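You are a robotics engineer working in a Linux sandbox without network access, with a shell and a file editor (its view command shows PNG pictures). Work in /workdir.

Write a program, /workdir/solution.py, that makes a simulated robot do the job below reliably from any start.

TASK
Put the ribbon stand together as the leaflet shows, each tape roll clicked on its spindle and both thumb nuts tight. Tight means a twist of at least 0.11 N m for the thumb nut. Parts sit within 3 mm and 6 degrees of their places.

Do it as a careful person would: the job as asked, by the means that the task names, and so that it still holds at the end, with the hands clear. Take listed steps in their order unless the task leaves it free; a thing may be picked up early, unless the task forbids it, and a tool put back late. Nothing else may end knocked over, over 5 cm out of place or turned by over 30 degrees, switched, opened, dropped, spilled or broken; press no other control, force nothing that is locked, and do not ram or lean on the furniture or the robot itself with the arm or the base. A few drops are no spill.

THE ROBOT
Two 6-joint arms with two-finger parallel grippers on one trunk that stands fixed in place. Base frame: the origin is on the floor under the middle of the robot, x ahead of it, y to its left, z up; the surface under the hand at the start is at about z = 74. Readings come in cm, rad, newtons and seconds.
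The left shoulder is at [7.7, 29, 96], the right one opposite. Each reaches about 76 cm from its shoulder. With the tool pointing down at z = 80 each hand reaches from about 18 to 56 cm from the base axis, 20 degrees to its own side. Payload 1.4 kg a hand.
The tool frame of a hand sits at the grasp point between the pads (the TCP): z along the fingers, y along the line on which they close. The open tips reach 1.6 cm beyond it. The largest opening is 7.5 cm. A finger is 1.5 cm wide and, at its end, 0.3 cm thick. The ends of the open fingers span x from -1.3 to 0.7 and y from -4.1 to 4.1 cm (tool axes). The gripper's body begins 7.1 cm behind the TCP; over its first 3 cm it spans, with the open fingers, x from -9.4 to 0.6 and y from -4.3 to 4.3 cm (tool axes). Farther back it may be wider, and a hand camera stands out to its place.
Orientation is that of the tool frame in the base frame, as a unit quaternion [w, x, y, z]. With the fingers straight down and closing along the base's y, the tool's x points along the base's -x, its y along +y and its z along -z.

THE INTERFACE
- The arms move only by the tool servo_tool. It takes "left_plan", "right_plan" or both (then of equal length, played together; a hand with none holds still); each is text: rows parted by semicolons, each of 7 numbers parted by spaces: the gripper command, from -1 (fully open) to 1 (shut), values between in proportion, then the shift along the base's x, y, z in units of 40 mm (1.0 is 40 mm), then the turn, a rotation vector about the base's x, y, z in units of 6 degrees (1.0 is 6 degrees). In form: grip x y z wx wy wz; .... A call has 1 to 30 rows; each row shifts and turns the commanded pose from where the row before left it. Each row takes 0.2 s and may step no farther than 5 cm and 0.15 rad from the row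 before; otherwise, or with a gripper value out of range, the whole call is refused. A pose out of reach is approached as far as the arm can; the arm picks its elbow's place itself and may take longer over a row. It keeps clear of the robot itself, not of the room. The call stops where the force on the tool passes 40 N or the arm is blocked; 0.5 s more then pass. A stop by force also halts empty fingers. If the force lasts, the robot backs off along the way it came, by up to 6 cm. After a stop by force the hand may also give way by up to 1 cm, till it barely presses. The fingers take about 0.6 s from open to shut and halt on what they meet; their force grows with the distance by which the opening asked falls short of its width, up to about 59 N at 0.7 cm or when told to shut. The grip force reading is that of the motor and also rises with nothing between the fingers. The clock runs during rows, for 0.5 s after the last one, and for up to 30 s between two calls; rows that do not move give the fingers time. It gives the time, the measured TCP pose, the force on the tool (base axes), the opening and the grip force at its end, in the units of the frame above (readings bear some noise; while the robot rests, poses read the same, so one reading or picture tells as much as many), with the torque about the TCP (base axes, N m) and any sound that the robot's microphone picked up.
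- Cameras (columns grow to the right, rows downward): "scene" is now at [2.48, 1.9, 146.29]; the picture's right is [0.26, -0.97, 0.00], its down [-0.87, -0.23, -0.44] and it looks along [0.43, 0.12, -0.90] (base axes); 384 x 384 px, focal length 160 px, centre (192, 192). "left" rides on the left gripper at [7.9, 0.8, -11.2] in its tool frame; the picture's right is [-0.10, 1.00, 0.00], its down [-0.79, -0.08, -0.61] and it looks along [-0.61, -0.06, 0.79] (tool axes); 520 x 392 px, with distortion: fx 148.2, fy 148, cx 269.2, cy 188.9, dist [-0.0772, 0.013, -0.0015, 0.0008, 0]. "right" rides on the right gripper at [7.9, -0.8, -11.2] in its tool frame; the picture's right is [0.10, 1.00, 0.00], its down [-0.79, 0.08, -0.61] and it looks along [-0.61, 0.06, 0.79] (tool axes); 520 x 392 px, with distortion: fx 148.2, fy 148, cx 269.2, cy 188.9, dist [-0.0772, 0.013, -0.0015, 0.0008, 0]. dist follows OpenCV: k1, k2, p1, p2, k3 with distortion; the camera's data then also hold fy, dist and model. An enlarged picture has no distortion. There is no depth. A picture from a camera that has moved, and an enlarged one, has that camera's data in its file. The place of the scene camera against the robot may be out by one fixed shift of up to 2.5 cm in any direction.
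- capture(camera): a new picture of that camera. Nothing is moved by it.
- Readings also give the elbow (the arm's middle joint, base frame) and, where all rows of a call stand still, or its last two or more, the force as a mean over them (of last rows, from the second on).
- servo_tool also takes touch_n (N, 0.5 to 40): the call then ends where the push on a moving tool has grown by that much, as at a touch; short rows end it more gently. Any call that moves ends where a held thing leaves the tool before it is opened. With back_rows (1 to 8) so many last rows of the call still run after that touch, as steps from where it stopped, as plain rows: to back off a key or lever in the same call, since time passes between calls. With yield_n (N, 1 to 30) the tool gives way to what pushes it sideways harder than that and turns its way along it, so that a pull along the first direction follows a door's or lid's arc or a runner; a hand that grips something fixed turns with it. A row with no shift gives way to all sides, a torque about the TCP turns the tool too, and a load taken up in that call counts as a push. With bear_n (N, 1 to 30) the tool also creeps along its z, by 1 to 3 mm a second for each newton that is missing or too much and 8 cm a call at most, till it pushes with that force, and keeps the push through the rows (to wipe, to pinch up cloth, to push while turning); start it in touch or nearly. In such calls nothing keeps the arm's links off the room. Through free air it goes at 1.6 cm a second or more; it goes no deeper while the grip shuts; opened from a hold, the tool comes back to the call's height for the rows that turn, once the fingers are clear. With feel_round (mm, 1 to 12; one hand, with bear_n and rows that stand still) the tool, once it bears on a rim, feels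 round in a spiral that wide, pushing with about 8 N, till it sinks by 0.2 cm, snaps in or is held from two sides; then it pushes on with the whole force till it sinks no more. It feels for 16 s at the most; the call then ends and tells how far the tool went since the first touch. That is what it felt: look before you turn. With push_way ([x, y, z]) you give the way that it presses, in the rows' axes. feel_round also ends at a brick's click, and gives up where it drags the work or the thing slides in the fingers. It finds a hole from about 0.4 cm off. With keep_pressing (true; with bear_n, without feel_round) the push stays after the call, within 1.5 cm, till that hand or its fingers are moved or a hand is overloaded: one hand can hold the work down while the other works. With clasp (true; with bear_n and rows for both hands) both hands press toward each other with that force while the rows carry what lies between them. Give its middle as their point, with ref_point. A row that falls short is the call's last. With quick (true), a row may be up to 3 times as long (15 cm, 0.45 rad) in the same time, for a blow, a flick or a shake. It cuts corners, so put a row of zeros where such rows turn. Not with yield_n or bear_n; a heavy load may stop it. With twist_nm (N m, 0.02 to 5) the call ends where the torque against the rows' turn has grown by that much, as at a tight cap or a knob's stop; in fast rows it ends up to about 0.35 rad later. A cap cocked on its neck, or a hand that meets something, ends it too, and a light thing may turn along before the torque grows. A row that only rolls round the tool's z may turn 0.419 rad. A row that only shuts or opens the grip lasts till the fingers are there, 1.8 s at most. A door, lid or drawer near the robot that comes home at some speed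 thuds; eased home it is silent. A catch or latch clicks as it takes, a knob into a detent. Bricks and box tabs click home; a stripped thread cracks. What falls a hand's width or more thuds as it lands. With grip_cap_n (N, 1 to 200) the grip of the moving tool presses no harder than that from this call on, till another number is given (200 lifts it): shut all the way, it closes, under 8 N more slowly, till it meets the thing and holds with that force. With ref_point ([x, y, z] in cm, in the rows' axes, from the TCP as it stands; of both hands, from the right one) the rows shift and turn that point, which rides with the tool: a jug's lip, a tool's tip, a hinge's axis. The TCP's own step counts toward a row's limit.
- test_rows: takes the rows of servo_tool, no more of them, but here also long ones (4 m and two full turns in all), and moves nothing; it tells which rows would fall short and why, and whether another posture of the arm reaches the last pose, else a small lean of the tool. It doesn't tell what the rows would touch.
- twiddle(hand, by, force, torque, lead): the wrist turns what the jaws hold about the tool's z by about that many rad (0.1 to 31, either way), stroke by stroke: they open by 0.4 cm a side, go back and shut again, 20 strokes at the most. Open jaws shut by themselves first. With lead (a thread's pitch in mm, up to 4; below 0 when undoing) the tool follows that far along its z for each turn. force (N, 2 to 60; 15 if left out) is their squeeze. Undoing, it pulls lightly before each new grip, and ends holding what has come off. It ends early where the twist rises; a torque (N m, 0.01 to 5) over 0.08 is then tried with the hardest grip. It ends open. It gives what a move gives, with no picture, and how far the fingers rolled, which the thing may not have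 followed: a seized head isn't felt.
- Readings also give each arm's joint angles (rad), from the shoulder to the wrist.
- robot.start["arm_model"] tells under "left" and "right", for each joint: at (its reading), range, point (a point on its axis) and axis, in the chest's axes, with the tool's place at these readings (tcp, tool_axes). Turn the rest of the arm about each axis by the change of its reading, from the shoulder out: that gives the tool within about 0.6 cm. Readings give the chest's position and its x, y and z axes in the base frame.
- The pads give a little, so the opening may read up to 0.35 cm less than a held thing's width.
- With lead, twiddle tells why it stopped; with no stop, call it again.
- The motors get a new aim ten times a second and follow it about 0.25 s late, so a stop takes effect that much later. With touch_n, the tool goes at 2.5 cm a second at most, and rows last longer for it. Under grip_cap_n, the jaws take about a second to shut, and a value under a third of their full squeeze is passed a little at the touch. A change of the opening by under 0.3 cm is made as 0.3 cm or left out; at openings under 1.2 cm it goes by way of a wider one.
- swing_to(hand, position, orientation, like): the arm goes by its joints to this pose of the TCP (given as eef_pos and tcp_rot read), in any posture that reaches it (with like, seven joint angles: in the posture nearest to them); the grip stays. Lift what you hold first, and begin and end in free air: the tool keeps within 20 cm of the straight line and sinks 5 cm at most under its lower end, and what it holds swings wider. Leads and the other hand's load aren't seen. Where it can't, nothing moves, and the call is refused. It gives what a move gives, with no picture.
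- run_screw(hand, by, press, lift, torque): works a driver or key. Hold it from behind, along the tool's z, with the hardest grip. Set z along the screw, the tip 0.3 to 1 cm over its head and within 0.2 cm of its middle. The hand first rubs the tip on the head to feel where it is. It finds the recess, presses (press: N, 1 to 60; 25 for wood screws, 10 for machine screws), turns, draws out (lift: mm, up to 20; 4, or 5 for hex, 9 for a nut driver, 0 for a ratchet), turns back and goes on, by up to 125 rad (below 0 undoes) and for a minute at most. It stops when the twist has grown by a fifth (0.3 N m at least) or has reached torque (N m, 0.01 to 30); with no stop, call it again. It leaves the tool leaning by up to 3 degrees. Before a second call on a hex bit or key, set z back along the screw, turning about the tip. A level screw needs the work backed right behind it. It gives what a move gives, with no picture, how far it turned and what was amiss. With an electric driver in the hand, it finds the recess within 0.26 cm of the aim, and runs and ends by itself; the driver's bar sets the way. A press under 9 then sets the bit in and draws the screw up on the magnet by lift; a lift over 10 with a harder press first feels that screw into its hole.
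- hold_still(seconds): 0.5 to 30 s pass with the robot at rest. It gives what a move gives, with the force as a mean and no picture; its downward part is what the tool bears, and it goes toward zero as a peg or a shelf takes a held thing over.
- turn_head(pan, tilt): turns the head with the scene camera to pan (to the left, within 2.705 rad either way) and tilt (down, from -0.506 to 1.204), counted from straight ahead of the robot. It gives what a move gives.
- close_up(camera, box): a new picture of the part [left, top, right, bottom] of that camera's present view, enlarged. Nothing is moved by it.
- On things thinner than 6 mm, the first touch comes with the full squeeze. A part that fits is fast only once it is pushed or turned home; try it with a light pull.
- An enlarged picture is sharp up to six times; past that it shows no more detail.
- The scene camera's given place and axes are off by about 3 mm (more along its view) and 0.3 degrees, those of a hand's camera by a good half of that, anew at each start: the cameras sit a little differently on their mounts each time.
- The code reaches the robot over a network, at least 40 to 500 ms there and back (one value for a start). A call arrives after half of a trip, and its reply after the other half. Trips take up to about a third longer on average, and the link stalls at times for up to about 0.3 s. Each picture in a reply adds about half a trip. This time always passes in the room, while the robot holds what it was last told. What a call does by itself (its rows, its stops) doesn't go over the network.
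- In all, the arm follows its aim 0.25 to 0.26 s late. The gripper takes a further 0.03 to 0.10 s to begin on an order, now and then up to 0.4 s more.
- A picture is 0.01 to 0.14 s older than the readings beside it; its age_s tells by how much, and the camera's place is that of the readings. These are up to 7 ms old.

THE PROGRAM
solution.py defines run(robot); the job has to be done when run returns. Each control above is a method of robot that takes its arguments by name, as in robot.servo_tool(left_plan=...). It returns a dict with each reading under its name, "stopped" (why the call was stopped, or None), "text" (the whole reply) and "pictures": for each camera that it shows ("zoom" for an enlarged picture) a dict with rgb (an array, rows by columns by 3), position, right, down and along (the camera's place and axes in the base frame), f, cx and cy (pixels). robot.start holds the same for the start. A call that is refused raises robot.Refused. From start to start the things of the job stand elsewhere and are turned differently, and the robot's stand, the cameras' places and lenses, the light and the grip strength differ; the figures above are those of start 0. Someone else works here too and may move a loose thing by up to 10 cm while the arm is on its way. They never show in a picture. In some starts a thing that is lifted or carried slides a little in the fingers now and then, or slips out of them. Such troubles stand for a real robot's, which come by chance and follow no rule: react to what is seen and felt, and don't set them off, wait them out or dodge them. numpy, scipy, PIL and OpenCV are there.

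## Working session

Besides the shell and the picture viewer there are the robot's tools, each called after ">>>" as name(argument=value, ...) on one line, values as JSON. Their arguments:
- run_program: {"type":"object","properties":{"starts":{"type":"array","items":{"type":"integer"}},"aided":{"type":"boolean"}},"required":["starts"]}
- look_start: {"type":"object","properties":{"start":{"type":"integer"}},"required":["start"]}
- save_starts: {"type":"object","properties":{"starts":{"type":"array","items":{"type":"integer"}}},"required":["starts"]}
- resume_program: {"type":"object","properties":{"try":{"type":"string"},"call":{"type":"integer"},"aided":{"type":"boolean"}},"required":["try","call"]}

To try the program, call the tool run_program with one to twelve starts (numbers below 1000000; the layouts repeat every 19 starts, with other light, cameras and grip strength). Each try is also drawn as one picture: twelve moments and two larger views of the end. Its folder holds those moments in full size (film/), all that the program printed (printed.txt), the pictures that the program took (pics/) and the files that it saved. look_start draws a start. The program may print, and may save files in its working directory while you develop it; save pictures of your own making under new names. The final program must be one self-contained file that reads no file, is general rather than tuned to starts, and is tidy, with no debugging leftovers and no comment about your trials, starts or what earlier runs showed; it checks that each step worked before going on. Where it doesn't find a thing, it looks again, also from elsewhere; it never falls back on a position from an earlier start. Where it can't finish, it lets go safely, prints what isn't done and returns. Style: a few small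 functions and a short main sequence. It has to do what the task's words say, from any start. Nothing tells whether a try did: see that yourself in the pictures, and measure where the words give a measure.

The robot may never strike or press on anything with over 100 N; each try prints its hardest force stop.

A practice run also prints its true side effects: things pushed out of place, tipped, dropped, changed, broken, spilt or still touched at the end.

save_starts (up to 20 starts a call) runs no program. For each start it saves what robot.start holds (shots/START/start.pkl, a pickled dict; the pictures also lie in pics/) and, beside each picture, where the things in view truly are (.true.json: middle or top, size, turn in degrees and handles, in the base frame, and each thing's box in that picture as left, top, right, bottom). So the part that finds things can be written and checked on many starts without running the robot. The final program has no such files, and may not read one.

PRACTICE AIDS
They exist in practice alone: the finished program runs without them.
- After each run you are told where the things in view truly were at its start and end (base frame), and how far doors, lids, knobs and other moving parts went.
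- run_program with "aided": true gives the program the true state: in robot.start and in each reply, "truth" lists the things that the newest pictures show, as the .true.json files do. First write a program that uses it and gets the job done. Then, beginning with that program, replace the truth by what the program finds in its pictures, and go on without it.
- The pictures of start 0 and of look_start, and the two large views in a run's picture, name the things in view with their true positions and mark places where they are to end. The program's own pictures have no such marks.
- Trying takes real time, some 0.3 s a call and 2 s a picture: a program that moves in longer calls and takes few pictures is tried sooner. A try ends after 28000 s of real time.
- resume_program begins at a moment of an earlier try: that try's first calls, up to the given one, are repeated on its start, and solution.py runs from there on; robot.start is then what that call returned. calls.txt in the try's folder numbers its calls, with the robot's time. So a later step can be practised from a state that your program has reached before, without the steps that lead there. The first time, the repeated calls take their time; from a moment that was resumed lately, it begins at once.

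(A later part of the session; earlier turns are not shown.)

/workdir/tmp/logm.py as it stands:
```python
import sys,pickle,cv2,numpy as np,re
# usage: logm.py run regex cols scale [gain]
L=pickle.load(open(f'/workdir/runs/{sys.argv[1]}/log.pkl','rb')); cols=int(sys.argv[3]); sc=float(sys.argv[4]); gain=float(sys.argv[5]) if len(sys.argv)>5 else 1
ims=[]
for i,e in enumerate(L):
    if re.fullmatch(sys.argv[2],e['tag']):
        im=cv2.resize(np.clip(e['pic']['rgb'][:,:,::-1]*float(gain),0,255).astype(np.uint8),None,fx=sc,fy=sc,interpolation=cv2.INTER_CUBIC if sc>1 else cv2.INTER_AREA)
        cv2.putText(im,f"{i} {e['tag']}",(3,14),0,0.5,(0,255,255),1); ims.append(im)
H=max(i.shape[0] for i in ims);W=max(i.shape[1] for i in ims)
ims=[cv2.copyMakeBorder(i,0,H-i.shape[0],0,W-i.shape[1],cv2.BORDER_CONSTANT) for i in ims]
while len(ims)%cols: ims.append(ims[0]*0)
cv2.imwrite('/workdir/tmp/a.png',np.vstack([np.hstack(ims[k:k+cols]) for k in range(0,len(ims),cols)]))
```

>>> run_program(starts=[6], aided=true)

```text
start 6: the program ran to its end; ended at 44 s after 34 calls; force stops 0; side effects: none; picture: runs/011_start6/film.png
truly, at the start (base frame, cm): ribbon stand base middle [40.5, 1.0, 78.3], turned -90.0 degrees; stand cheek middle [47.3, -17.5, 77.7], turned -91.0 degrees; stand cheek middle [47.3, -21.7, 77.7], turned -91.0 degrees; stand cheek middle [47.2, -25.9, 77.7], turned -91.0 degrees; tear bar middle [38.7, -22.6, 76.5], turned -91.0 degrees; tape spindle middle [33.9, -18.5, 77.0], turned -91.0 degrees; tape spindle middle [33.8, -26.0, 77.0], turned -91.0 degrees; pink ribbon spool middle [44.6, 23.5, 75.1], turned 146.0 degrees; gold ribbon spool middle [55.8, 7.8, 75.1], turned 173.0 degrees; purple ribbon spool middle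 [34.7, 31.4, 75.1], turned 113.0 degrees; teal ribbon spool middle [60.9, 29.7, 75.1], turned -2.0 degrees; spacer ring middle [27.9, -18.4, 77.0], turned -91.0 degrees; spacer ring middle [27.8, -25.9, 77.0], turned -91.0 degrees; red tape roll middle [22.4, 26.8, 74.9], turned -89.0 degrees; green tape roll middle [23.8, 2.8, 74.9], turned -83.0 degrees; thumb nut middle [36.5, 19.2, 74.9], turned 82.0 degrees
truly, at the end (base frame, cm): ribbon stand base middle [40.5, 1.0, 78.3], turned -90.0 degrees; stand cheek middle [47.3, -17.5, 77.7], turned -91.0 degrees; stand cheek middle [47.3, -21.7, 77.7], turned -91.0 degrees; stand cheek middle [47.2, -25.9, 77.7], turned -91.0 degrees; tear bar middle [38.7, -22.6, 76.5], turned -91.0 degrees; tape spindle middle [33.9, -18.5, 77.0], turned -91.0 degrees; tape spindle middle [33.8, -26.0, 77.0], turned -91.0 degrees; pink ribbon spool middle [44.6, 23.5, 75.1], turned 146.0 degrees; gold ribbon spool middle [55.8, 7.8, 75.1], turned 173.0 degrees; purple ribbon spool middle [34.7, 31.4, 75.1], turned 113.0 degrees; teal ribbon spool middle [60.9, 29.7, 75.1], turned -2.0 degrees; spacer ring middle [27.9, -18.4, 77.0], turned -91.0 degrees; spacer ring middle [27.8, -25.9, 77.0], turned -91.0 degrees; red tape roll middle [22.4, 26.8, 74.9], turned -89.0 degrees; green tape roll middle [23.8, 2.8, 74.9], turned -83.0 degrees; thumb nut middle [36.5, 19.2, 74.9], turned 82.0 degrees
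```

```bash
cd /workdir; python3 tmp/logm.py 011_start6 'leaf|spool|nut|roll|post|g.|cheekside' 3 1.0 1.2
```

```text
(no output)
```

View /workdir/tmp/a.png

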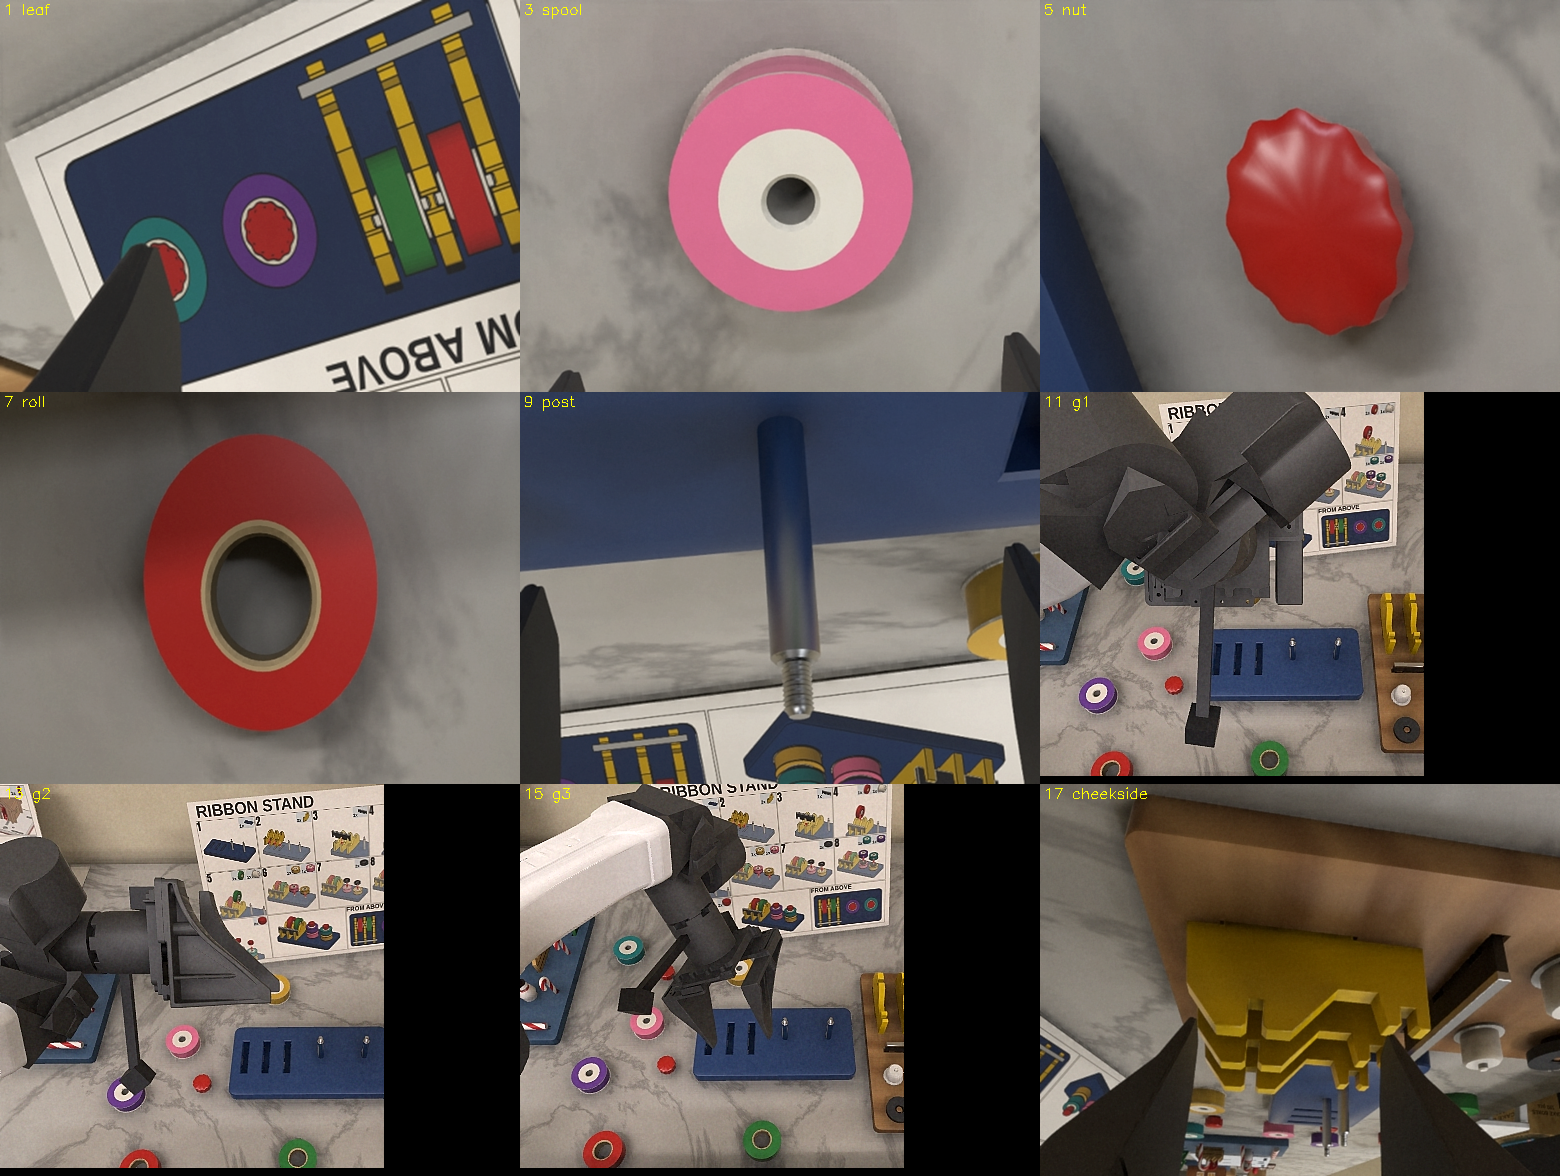

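```bash
cd /workdir; ls; ls dev tmp runs; cat dev/dl.py
```

```text
dev
pics
runs
shots
solution.py
start0
tmp
dev:
__pycache__
dl.py
ef.py
kin.py

runs:
002_start1
003_start17
004_start17
005_start0
005_start1
005_start2
005_start3
005_start4
005_start5
005_start6
005_start7
005_start8
005_start9
006_start1
006_start6
007_start6
008_start10
008_start1000
008_start11
008_start12
008_start13
008_start14
008_start15
008_start16
008_start17
008_start18
009_start6
010_start6
011_start6

tmp:
a.png
all.png
b.png
logm.py
m1.py
m2.pkl
m2.py
m3.py
m4.py
m5.pkl
m5.py
m6.py
mont.py
"""Development helpers (not part of the final program)."""
import numpy as np, pickle, time
from scipy.spatial.transform import Rotation as Rot
def rot(r,h): q=r[h+'_tcp_rot']; return Rot.from_quat([q[1],q[2],q[3],q[0]]).as_matrix()
def Rz(d): return Rot.from_euler('z',d,degrees=True).as_matrix()
def Ry(d): return Rot.from_euler('y',d,degrees=True).as_matrix()
def Rx(d): return Rot.from_euler('x',d,degrees=True).as_matrix()
def down(yaw=0,pitch=0,roll=0): return Rz(yaw)@Ry(-pitch)@Rx(roll)@np.diag([-1.,1,-1])
class D:
    def __init__(s,robot):
        s.robot=robot; s.st=s.last=robot.start; s.LOG=[]
        s.cmd={h:(np.array(s.st[h+'_eef_pos']),rot(s.st,h)) for h in('left','right')}
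        s.g={h:(-1 if s.st[h+'_grip_width']>7 else 1) for h in ('left','right')}
    def go(s,h,p,R=None,g=None,hold=2,step=3,quiet=False,**kw):
        p0,R0=s.cmd[h]
        if R is None: R=R0
        if g is None: g=s.g[h]
        s.g[h]=g
        p=np.array(p,float); d=p-p0; w=Rot.from_matrix(R@R0.T).as_rotvec()
        n=int(max(1,np.ceil(np.linalg.norm(d)/step),np.ceil(np.linalg.norm(w)/0.13)))
        row=' '.join(f'{v:.5f}' for v in [g,*(d/n/4),*(np.degrees(w)/n/6)])
        rows=[row]*n+[f'{g} 0 0 0 0 0 0']*hold
        for k in range(0,len(rows),30):
            r=s.robot.servo_tool(**{h+'_plan':';'.join(rows[k:k+30])},**kw)
            if r['stopped']: break
        s.cmd[h]=(p,R); s.last=r
        if r['stopped']: s.cmd[h]=(np.array(r[h+'_eef_pos']),rot(r,h))
        if not quiet: print('go',h,np.round(p,2),'err',np.round(np.array(r[h+'_eef_pos'])-p,2),np.round(np.degrees(Rot.from_matrix(rot(r,h)@R.T).as_rotvec()),2),r['stopped'],'w',r[h+'_grip_width'],'F',r[h+'_force'],r['t'])
        return r
    def grip(s,h,g,**kw): return s.go(h,s.cmd[h][0],g=g,hold=2,**kw)
    def zoom(s,c,b,tag=''):
        r=s.robot.close_up(camera=c,box=[int(v) for v in b]); p=r['pictures']['zoom']; s.LOG.append(dict(tag=tag,cam=c,pic=p,state={k:v for k,v in s.last.items() if k!='pictures'},truth=r.get('truth'))); return p
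    def cap(s,c,tag=''):
        r=s.robot.capture(camera=c); p=r['pictures'][c]; s.LOG.append(dict(tag=tag,cam=c,pic=p,state={k:v for k,v in s.last.items() if k!='pictures'},truth=r.get('truth'))); return p
    def save(s): pickle.dump(s.LOG,open('log.pkl','wb'))
def proj(p,X):
    d=np.asarray(X,float)-p['position']; z=d@p['along']
    return np.stack([p['cx']+p['f']*(d@p['right'])/z,p['cy']+p.get('fy',p['f'])*(d@p['down'])/z],-1)
def back(p,uv,z):
    uv=np.asarray(uv,float)
    d=p['along']+np.multiply.outer((uv[...,0]-p['cx'])/p['f'],p['right'])+np.multiply.outer((uv[...,1]-p['cy'])/p.get('fy',p['f']),p['down'])
    return p['position']+d*((z-p['position'][2])/d[...,2])[...,None]
def box_at(p,X,half):
    u,v=proj(p,X); return [u-half,v-half,u+half,v+half]
```

```bash
cd /workdir; cat dev/ef.py; cat dev/kin.py; cat solution.py
```

```text
"""Experimental edge fitter for measuring geometry."""
import numpy as np, cv2
from scipy.spatial.transform import Rotation as Rot
from scipy.ndimage import gaussian_filter1d
def T(R=None,p=(0,0,0)):
    M=np.eye(4); M[:3,3]=p
    if R is not None: M[:3,:3]=R
    return M
def camT(p):
    R=np.array([p['right'],p['down'],p['along']]).T; u,_,v=np.linalg.svd(R)
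    return T(u@v,p['position'])
inv=np.linalg.inv
def ap(M,X): return X@M[:3,:3].T+M[:3,3]
def pix(p,Xc): return np.stack([p['cx']+p['f']*Xc[...,0]/Xc[...,2],p['cy']+p['f']*Xc[...,1]/Xc[...,2]],-1)
def tw(x): return T(Rot.from_rotvec(x[3:6]).as_matrix(),x[:3])
def sample(im,uv): return cv2.remap(im,(uv[...,0]-OFF).astype(np.float32),(uv[...,1]-OFF).astype(np.float32),cv2.INTER_LINEAR,borderMode=cv2.BORDER_REPLICATE)
OFF=0.5
def rectify(p,M,xr,yr,z,s=20):
    xs=np.arange(xr[0],xr[1],1/s)+.5/s; ys=np.arange(yr[1],yr[0],-1/s)-.5/s
    X,Y=np.meshgrid(xs,ys); P=np.stack([X,Y,0*X+z],-1)
    return sample(p['rgb'],pix(p,ap(M,P)))
def search(im,uv,n,rng,signed=True):
    s=np.arange(-rng-2,rng+2.01,0.5)
    prof=sample(im,uv[:,None]+s[None,:,None]*n[:,None]).astype(float)
    g=gaussian_filter1d(prof,1.6,axis=1,order=1)
    if g.ndim==3: g=np.linalg.norm(g,axis=2)
    else: g=-g if signed else abs(g)
    w=g*np.exp(-0.5*(s/rng)**2); w[:,:3]=w[:,-3:]=-1
    k=w.argmax(1); i=np.arange(len(k))
    a,b,c=g[i,k-1],g[i,k],g[i,np.minimum(k+1,len(s)-1)]
    d=np.clip(0.5*(a-c)/np.minimum(a-2*b+c,-1e-9),-1,1)
    return s[k]+0.5*d,b
def rrect(a,b,r,n=8):
    out=[]
    for k,(sx,sy) in enumerate(((1,1),(-1,1),(-1,-1),(1,-1))):
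        for t in np.linspace(0,np.pi/2,n)+k*np.pi/2: out.append([sx*(a-r)+r*np.cos(t),sy*(b-r)+r*np.sin(t)])
    return np.array(out)
def blue(rgb):
    f=rgb.astype(np.float32); return np.clip((f[...,2]-f[...,0])/(f.sum(2)+20)/0.15,0,1)
def outline(poly,z0,z1,cam,step=0.3):
    """silhouette samples of a convex prism: point, outward normal"""
    P=[];N=[]
    for a,b in zip(poly,np.roll(poly,-1,0)):
        L=np.linalg.norm(b-a); t=(b-a)/L; n=np.array([t[1],-t[0]])
        z=z0 if (cam[:2]-a)@n>0 else z1
        m=max(1,int(L/step))
        for s in (np.arange(m)+.5)/m: P.append([*(a+s*(b-a)),z]); N.append([*t,0])
    return np.array(P),np.array(N)
def normals(p,M,P,Tn):
    uv=pix(p,ap(M,P)); t=pix(p,ap(M,P+0.01*Tn))-uv; t/=np.linalg.norm(t,axis=1)[:,None]
    return uv,np.stack([-t[:,1],t[:,0]],1)
def inside(p,M,P,uv,m=4):
    H,W=p['rgb'].shape[:2]
    return (ap(M,P)[:,2]>2)&(uv[:,0]>m)&(uv[:,0]<W-m)&(uv[:,1]>m)&(uv[:,1]<H-m)
import numpy as np
from scipy.spatial.transform import Rotation as Rot
from ef import T,ap,inv
class Kin:
    def __init__(s,st,h):
        a=st['arm_model'][h]; k=[0,1,3,4,5,6]
        s.w=np.array(a['axis'])[k]; s.w/=np.linalg.norm(s.w,axis=1)[:,None]; s.c=np.array(a['point'])[k]+st['chest position']; s.at=np.array(a['at'])[k]
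        s.home=T(np.array(a['tool_axes']).T,np.array(a['tcp'])+st['chest position']); u,_,v=np.linalg.svd(s.home[:3,:3]); s.home[:3,:3]=u@v
    def fk(s,q):
        M=np.eye(4); W=[];C=[]
        for w,c,d in zip(s.w,s.c,q-s.at):
            W.append(M[:3,:3]@w);C.append(ap(M,c)); R=Rot.from_rotvec(w*d).as_matrix(); M=M@T(R,c-R@c)
        M=M@s.home; W=np.array(W)
        return M,np.r_[np.cross(W,M[:3,3]-np.array(C)).T,W.T]
    def ik(s,G,q):
        for _ in range(20):
            M,J=s.fk(q); e=np.r_[G[:3,3]-M[:3,3],Rot.from_matrix(G[:3,:3]@M[:3,:3].T).as_rotvec()]
            q=q+np.clip(np.linalg.solve(J,e),-.3,.3)
        return q
import sys; sys.path.insert(0,'/workdir/dev')
from dl import *
def run(robot):
    d=D(robot)
    d.go('right',[22,-50,100],down(),quiet=True)
    d.last=robot.turn_head(pan=0.0,tilt=1.0)
    h='left'
    def aim(X,half,tag):
        p=d.cap(h,'raw'); d.zoom(h,box_at(p,X,half),tag)
    d.go(h,[50,5,90],down(-20,20),quiet=True); d.go(h,[56,-3,88],down(-20,35),quiet=True); aim([67,-13,79],22,'leaf')
    d.go(h,[50,5,90],down(-20,20),quiet=True)
    d.go(h,[45,23.5,84],down(0,0),quiet=True); aim([44.6,23.5,75.5],34,'spool'); aim([36.5,19.2,75.5],28,'nut')
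    d.go(h,[30,26.8,84],down(0,0),quiet=True); aim([22.4,26.8,75.5],42,'roll')
    d.go(h,[36,1,90],down(0,0),quiet=True); d.go(h,[37,-1,83],down(0,35),quiet=True); aim([41,-0.8,80],32,'post')
    d.go(h,[36,1,90],down(0,0),quiet=True)
    for R,tag in ((down(0,40),'g1'),(down(0,40,-90),'g2'),(down(0,-40),'g3')):
        r=d.go(h,[30,5,112 if tag!='g3' else 95],R,quiet=True)
        p=d.cap('scene','s'); X=np.array(r['left_eef_pos'])+rot(r,h)@[0,0,-7]
        d.zoom('scene',box_at(p,X,62),tag)
    d.go(h,[22,50,100],down(),quiet=True)
    h='right'; d.go(h,[46,-30,92],down(60),quiet=True); d.go(h,[48,-28,83],down(90,35),quiet=True); aim([47.3,-25.9,78.5],75,'cheekside')
    d.save()
```

View /workdir/start0/pics/000_scene.png

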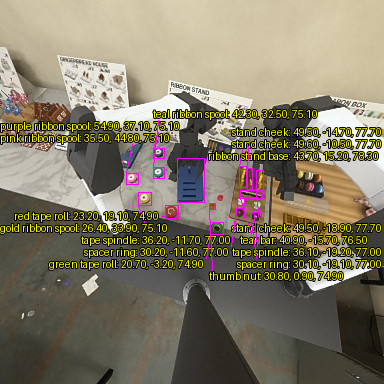

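```bash
cd /workdir; cat tmp/logm.py; ls runs/011_start6 runs/005_start0; cat shots/6/pics/000_scene.true.json | head -c 3500; python3 tmp/logm.py 011_start6 'leaf|spool|nut|roll|post|cheekside' 3 1
```

```text
import sys,pickle,cv2,numpy as np,re
# usage: logm.py run regex cols scale [gain]
L=pickle.load(open(f'/workdir/runs/{sys.argv[1]}/log.pkl','rb')); cols=int(sys.argv[3]); sc=float(sys.argv[4]); gain=float(sys.argv[5]) if len(sys.argv)>5 else 1
ims=[]
for i,e in enumerate(L):
    if re.fullmatch(sys.argv[2],e['tag']):
        im=cv2.resize(np.clip(e['pic']['rgb'][:,:,::-1]*float(gain),0,255).astype(np.uint8),None,fx=sc,fy=sc,interpolation=cv2.INTER_CUBIC if sc>1 else cv2.INTER_AREA)
        cv2.putText(im,f"{i} {e['tag']}",(3,14),0,0.5,(0,255,255),1); ims.append(im)
H=max(i.shape[0] for i in ims);W=max(i.shape[1] for i in ims)
ims=[cv2.copyMakeBorder(i,0,H-i.shape[0],0,W-i.shape[1],cv2.BORDER_CONSTANT) for i in ims]
while len(ims)%cols: ims.append(ims[0]*0)
cv2.imwrite('/workdir/tmp/a.png',np.vstack([np.hstack(ims[k:k+cols]) for k in range(0,len(ims),cols)]))
runs/005_start0:
calls.txt
film
film.png
log.pkl
pics
printed.txt
solution.py

runs/011_start6:
calls.txt
film
film.png
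log.pkl
pics
printed.txt
solution.py
{"time_s": 0.0, "things": [{"name": "ribbon stand base", "centre": [40.5, 1.0, 78.3], "size": [27.0, 13.0, 8.6], "yaw": -90.0, "tilt": 0, "foot_top_z": [74.0, 82.6], "box": [162, 175, 214, 199]}, {"name": "stand cheek", "centre": [47.3, -17.5, 77.7], "size": [1.0, 11.2, 6.3], "yaw": -91.0, "tilt": 0, "foot_top_z": [74.6, 80.9], "box": [220, 164, 225, 184]}, {"name": "stand cheek", "centre": [47.3, -21.7, 77.7], "size": [1.0, 11.2, 6.3], "yaw": -91.0, "tilt": 0, "foot_top_z": [74.6, 80.9], "box": [228, 164, 232, 184]}, {"name": "stand cheek", "centre": [47.2, -25.9, 77.7], "size": [1.0, 11.2, 6.3], "yaw": -91.0, "tilt": 0, "foot_top_z": [74.6, 80.9], "box": [236, 164, 241, 184]}, {"name": "tear bar", "centre": [38.7, -22.6, 76.5], "size": [9.8, 0.6, 3.0], "yaw": -91.0, "tilt": 0, "foot_top_z": [75.0, 78.0], "box": [223, 186, 244, 190]}, {"name": "tape spindle", "centre": [33.9, -18.5, 77.0], "size": [3.2, 3.2, 3.3], "yaw": -91.0, "tilt": 0, "foot_top_z": [75.3, 78.6], "box": [223, 193, 229, 200]}, {"name": "tape spindle", "centre": [33.8, -26.0, 77.0], "size": [3.2, 3.2, 3.3], "yaw": -91.0, "tilt": 0, "foot_top_z": [75.3, 78.6], "box": [238, 193, 244, 200]}, {"name": "pink ribbon spool", "centre": [44.6, 23.5, 75.1], "size": [5.7, 5.7, 2.2], "yaw": 146.0, "tilt": 0, "foot_top_z": [74.0, 76.2], "box": [145, 177, 153, 186]}, {"name": "gold ribbon spool", "centre": [55.8, 7.8, 75.1], "size": [5.7, 5.7, 2.2], "yaw": 173.0, "tilt": 0, "foot_top_z": [74.0, 76.2], "box": [172, 158, 182, 169]}, {"name": "purple ribbon spool", "centre": [34.7, 31.4, 75.1], "size": [5.7, 5.7, 2.2], "yaw": 113.0, "tilt": 0, "foot_top_z": [74.0, 76.2], "box": [123, 191, 136, 203]}, {"name": "teal ribbon spool", "centre": [60.9, 29.7, 75.1], "size": [5.7, 5.7, 2.2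], "yaw": -2.0, "tilt": 0, "foot_top_z": [74.0, 76.2]}, {"name": "spacer ring", "centre": [27.9, -18.4, 77.0], "size": [4.0, 4.0, 0.8], "yaw": -91.0, "tilt": 0, "foot_top_z": [76.6, 77.4], "box": [223, 203, 232, 212]}, {"name": "spacer ring", "centre": [27.8, -25.9, 77.0], "size": [4.0, 4.0, 0.8], "yaw": -91.0, "tilt": 0, "foot_top_z": [76.6, 77.4], "box": [239, 203, 247, 212]}, {"name": "red tape roll", "centre": [22.4, 26.8, 74.9], "size": [5.8, 5.8, 1.9], "yaw": -89.0, "tilt": 0, "foot_top_z": [74.0, 75.9], "box": [128, 214, 141, 227]}, {"name": "green tape roll", "centre": [23.8, 2.8, 74.9], "size": [5.8, 5.8, 1.9], "yaw": -83.0, "tilt": 0, "foot_top_z": [74.0, 75.9], "box": [178, 211, 190, 223]}, {"name": "thumb nut", "centre": [36.5, 19.2, 74.9], "size": [3.0, 3.0, 1.8], "yaw": 82.0, "tilt": 0, "foot_top_z": [74.0, 75.8]}]}
```

View /workdir/tmp/a.png

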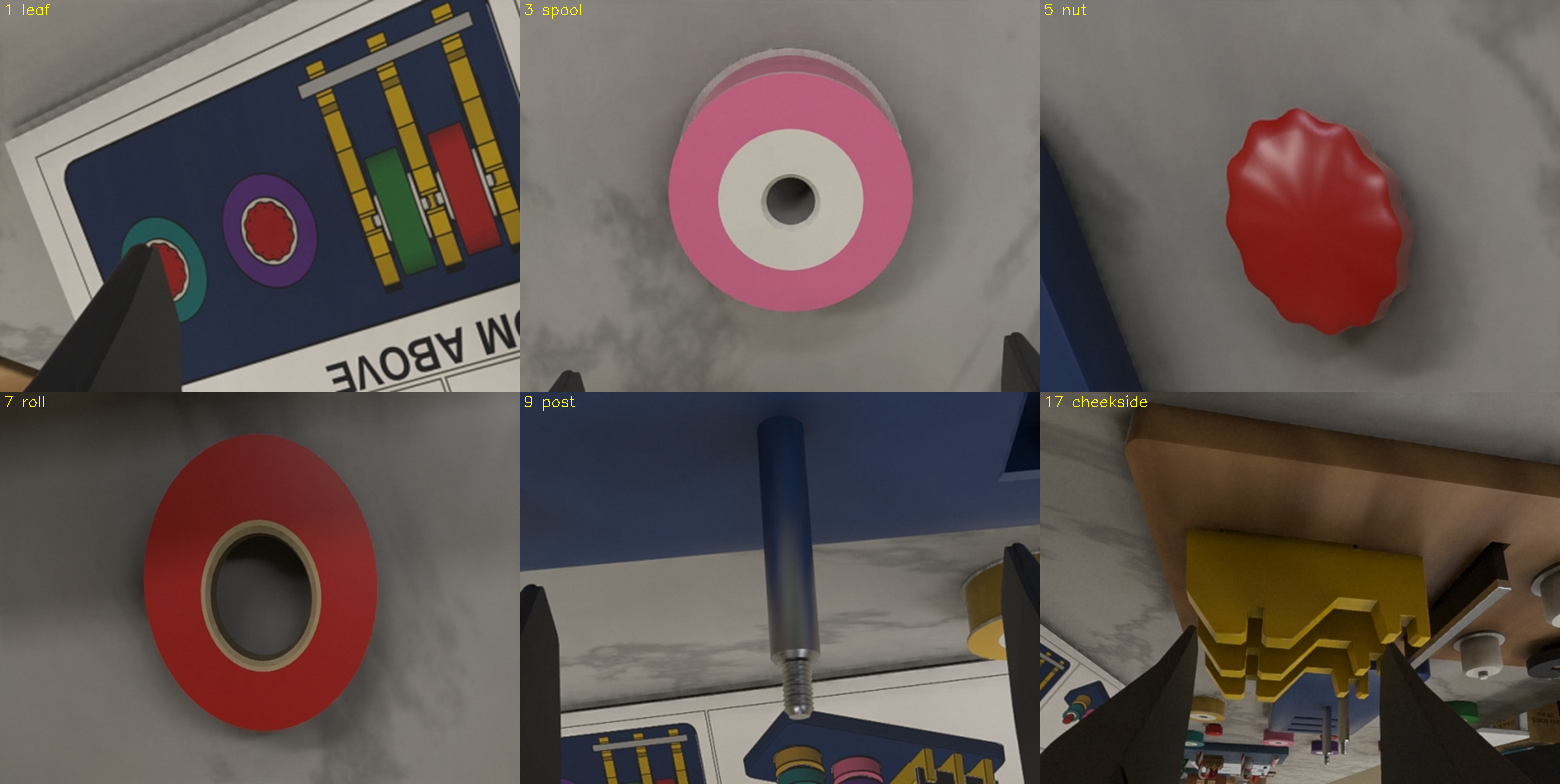

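```bash
cd /workdir; python3 - <<'E'
import pickle,cv2,numpy as np
L=pickle.load(open('runs/005_start6/log.pkl','rb'))
for e in L: print(e['tag'],e['pic']['f'],e['pic']['rgb'].shape)
print(L[0]['pic'].keys())
print(L[0]['state'].keys())
E
cat runs/005_start6/solution.py; python3 tmp/logm.py 005_start6 '.*' 3 1.3
```

```text
full 150.7 (384, 384, 3)
mid 361.7 (384, 384, 3)
tile 688.9 (384, 384, 3)
tile 688.9 (384, 384, 3)
tile 688.9 (384, 384, 3)
tile 688.9 (384, 384, 3)
tile 688.9 (384, 384, 3)
tile 688.9 (384, 384, 3)
leaf 602.8 (384, 384, 3)
dict_keys(['position', 'right', 'down', 'along', 'f', 'cx', 'cy', 'age_s', 'rgb'])
dict_keys(['stopped', 'text', 't', 'left_eef_pos', 'left_tcp_rot', 'left_force', 'left_ft_torque', 'left_grip_width', 'left_gripper_force', 'left_joint angles', 'left_elbow', 'right_eef_pos', 'right_tcp_rot', 'right_force', 'right_ft_torque', 'right_grip_width', 'right_gripper_force', 'right_joint angles', 'right_elbow', 'chest position', 'chest axes', 'head pan, tilt', 'truth'])
import sys; sys.path.insert(0,'/workdir/dev')
from dl import *
def run(robot):
    d=D(robot)
    d.go('left',[22,50,100],down())
    d.go('right',[22,-50,100],down())
    r=robot.turn_head(pan=0.05,tilt=1.1); d.last=r
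    print(list(r['pictures']))
    p=d.cap('scene','full')
    b=[t for t in robot.start['truth'] if 'base' in t['name']][0]
    d.zoom('scene',box_at(p,[48,5,75],80),'mid')
    for x in (32,62):
        for y in (30,3,-24):
            d.zoom('scene',box_at(p,[x,y,75],42),'tile')
    d.zoom('scene',box_at(p,[b['centre'][0]+26,b['centre'][1]-3,86],48),'leaf')
    d.save()
```

View /workdir/tmp/a.png

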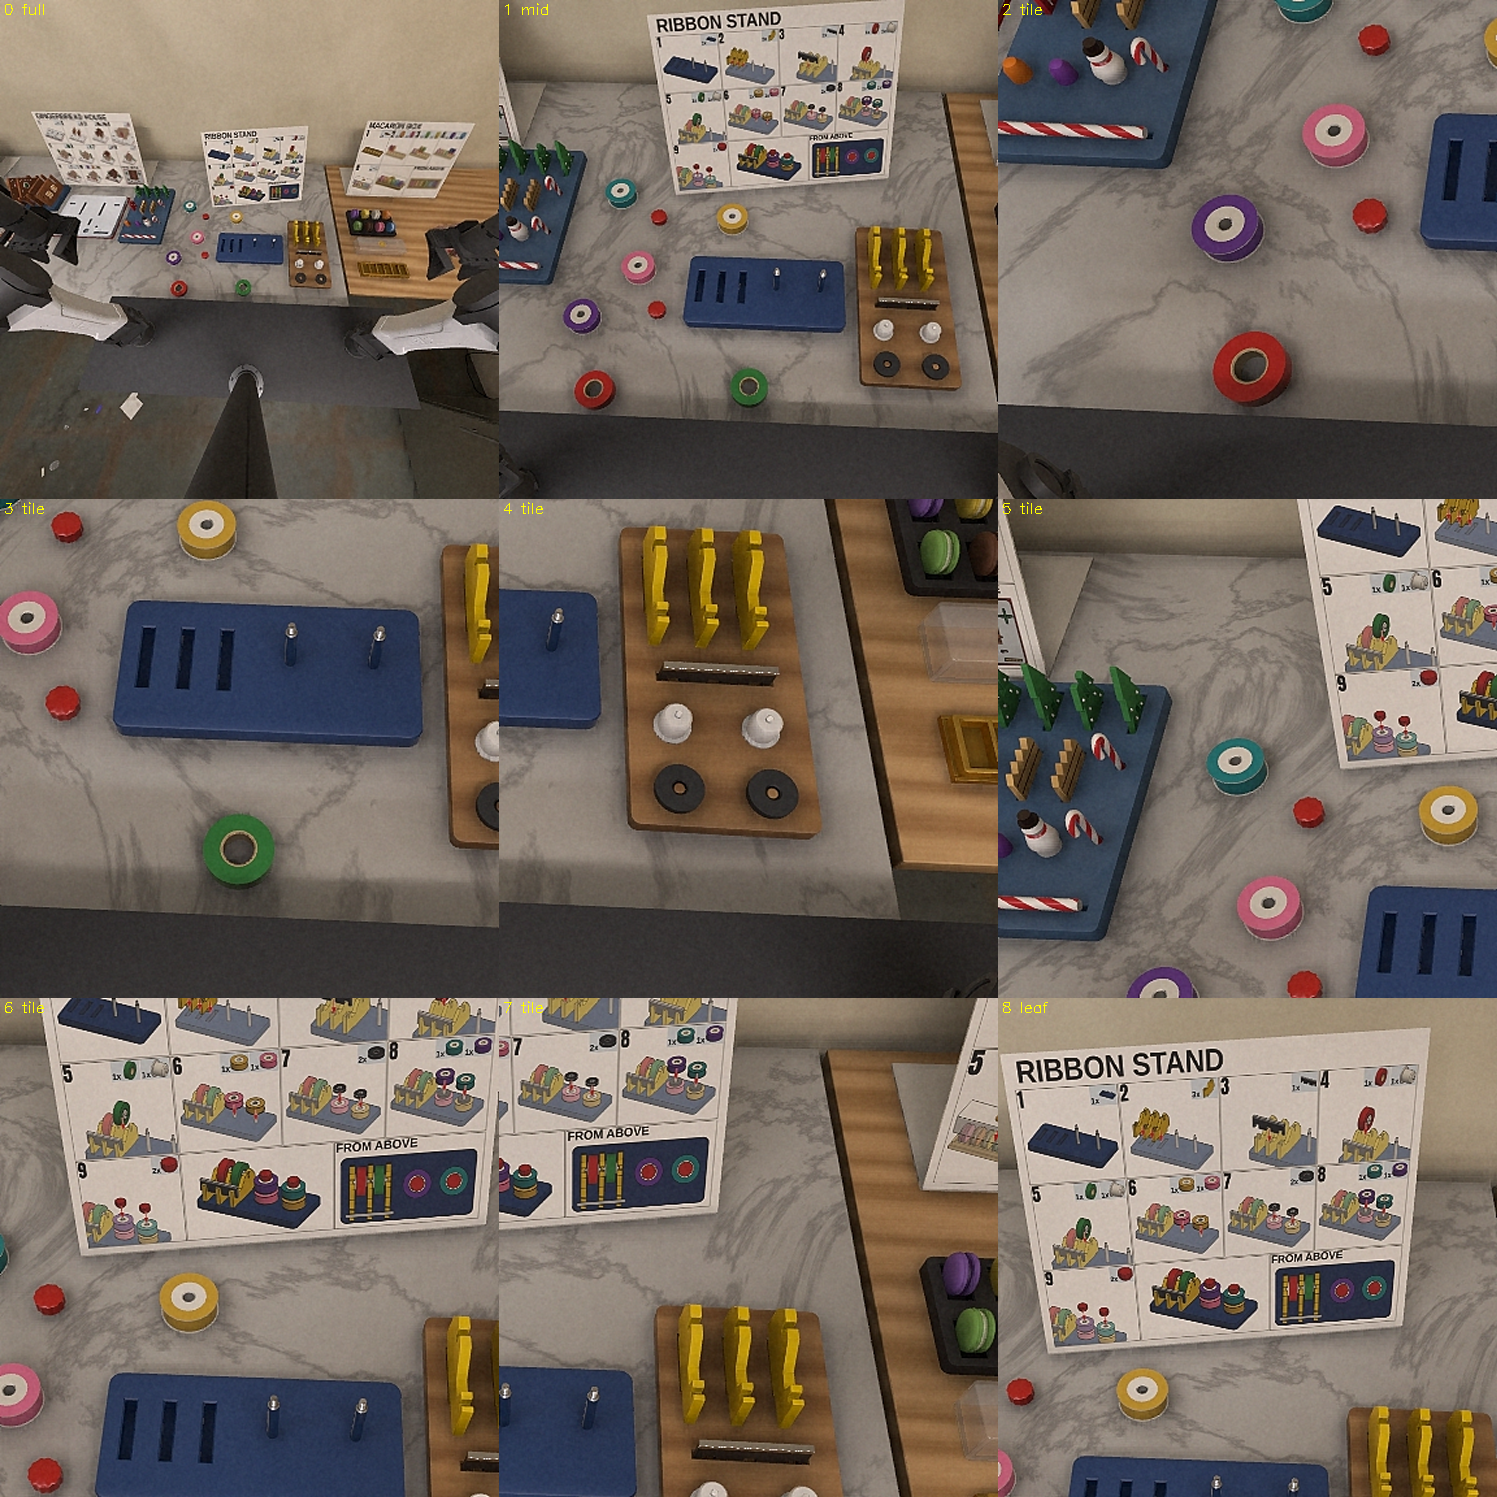

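```bash
cd /workdir; cat > tmp/plan.py <<'E'
import pickle,cv2,numpy as np,glob
col={'pink':(180,105,255),'gold':(0,190,230),'purple':(200,0,130),'teal':(150,150,0),'red':(0,0,220),'green':(0,160,0),'thumb':(0,0,255),'stand':(0,220,220),'tear':(60,60,60),'tape':(150,150,150),'spacer':(0,0,0),'ribbon':(140,60,20)}
ims=[];S=3.2
def P(x,y): return (int((62-y)*S),int((82-x)*S))
for k in range(19):
    L=pickle.load(open((f'runs/005_start{k}' if k<10 else f'runs/008_start{k}')+'/log.pkl','rb'))
    im=np.full((int(70*S),int(112*S),3),255,np.uint8)
    for s in (1,-1):
        for r,c in ((49,(0,180,0)),(61.7,(0,160,255)),(67.5,(0,0,255))): cv2.circle(im,P(6,30*s),int(r*S),c,1)
    for e in L:
      for t in e['truth']:
        c=col[t['name'].split()[0]]; x,y,_=t['centre']; a,b,_=t['size']; w=np.radians(t['yaw'])
        R=np.array([[np.cos(w),-np.sin(w)],[np.sin(w),np.cos(w)]])
        if a==b: cv2.circle(im,P(x,y),int(a/2*S),c,-1)
        else:
            cv2.fillPoly(im,[np.array([P(*(R@[i*a/2,j*b/2]+[x,y])) for i,j in((1,1),(1,-1),(-1,-1),(-1,1))])],c)
            if a>20:
                for px in(1.8,9.3): cv2.circle(im,P(*(R@[px,.5]+[x,y])),3,(255,255,255),-1)
    cv2.putText(im,str(k),(3,18),0,.7,(0,0,0),2); cv2.rectangle(im,(0,0),im.shape[1::-1],(0,0,0)); ims.append(im)
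ims.append(ims[0]*0)
cv2.imwrite('tmp/a.png',np.vstack([np.hstack(ims[k:k+4]) for k in range(0,20,4)]))
E
python3 tmp/plan.py
```

```text
(no output)
```

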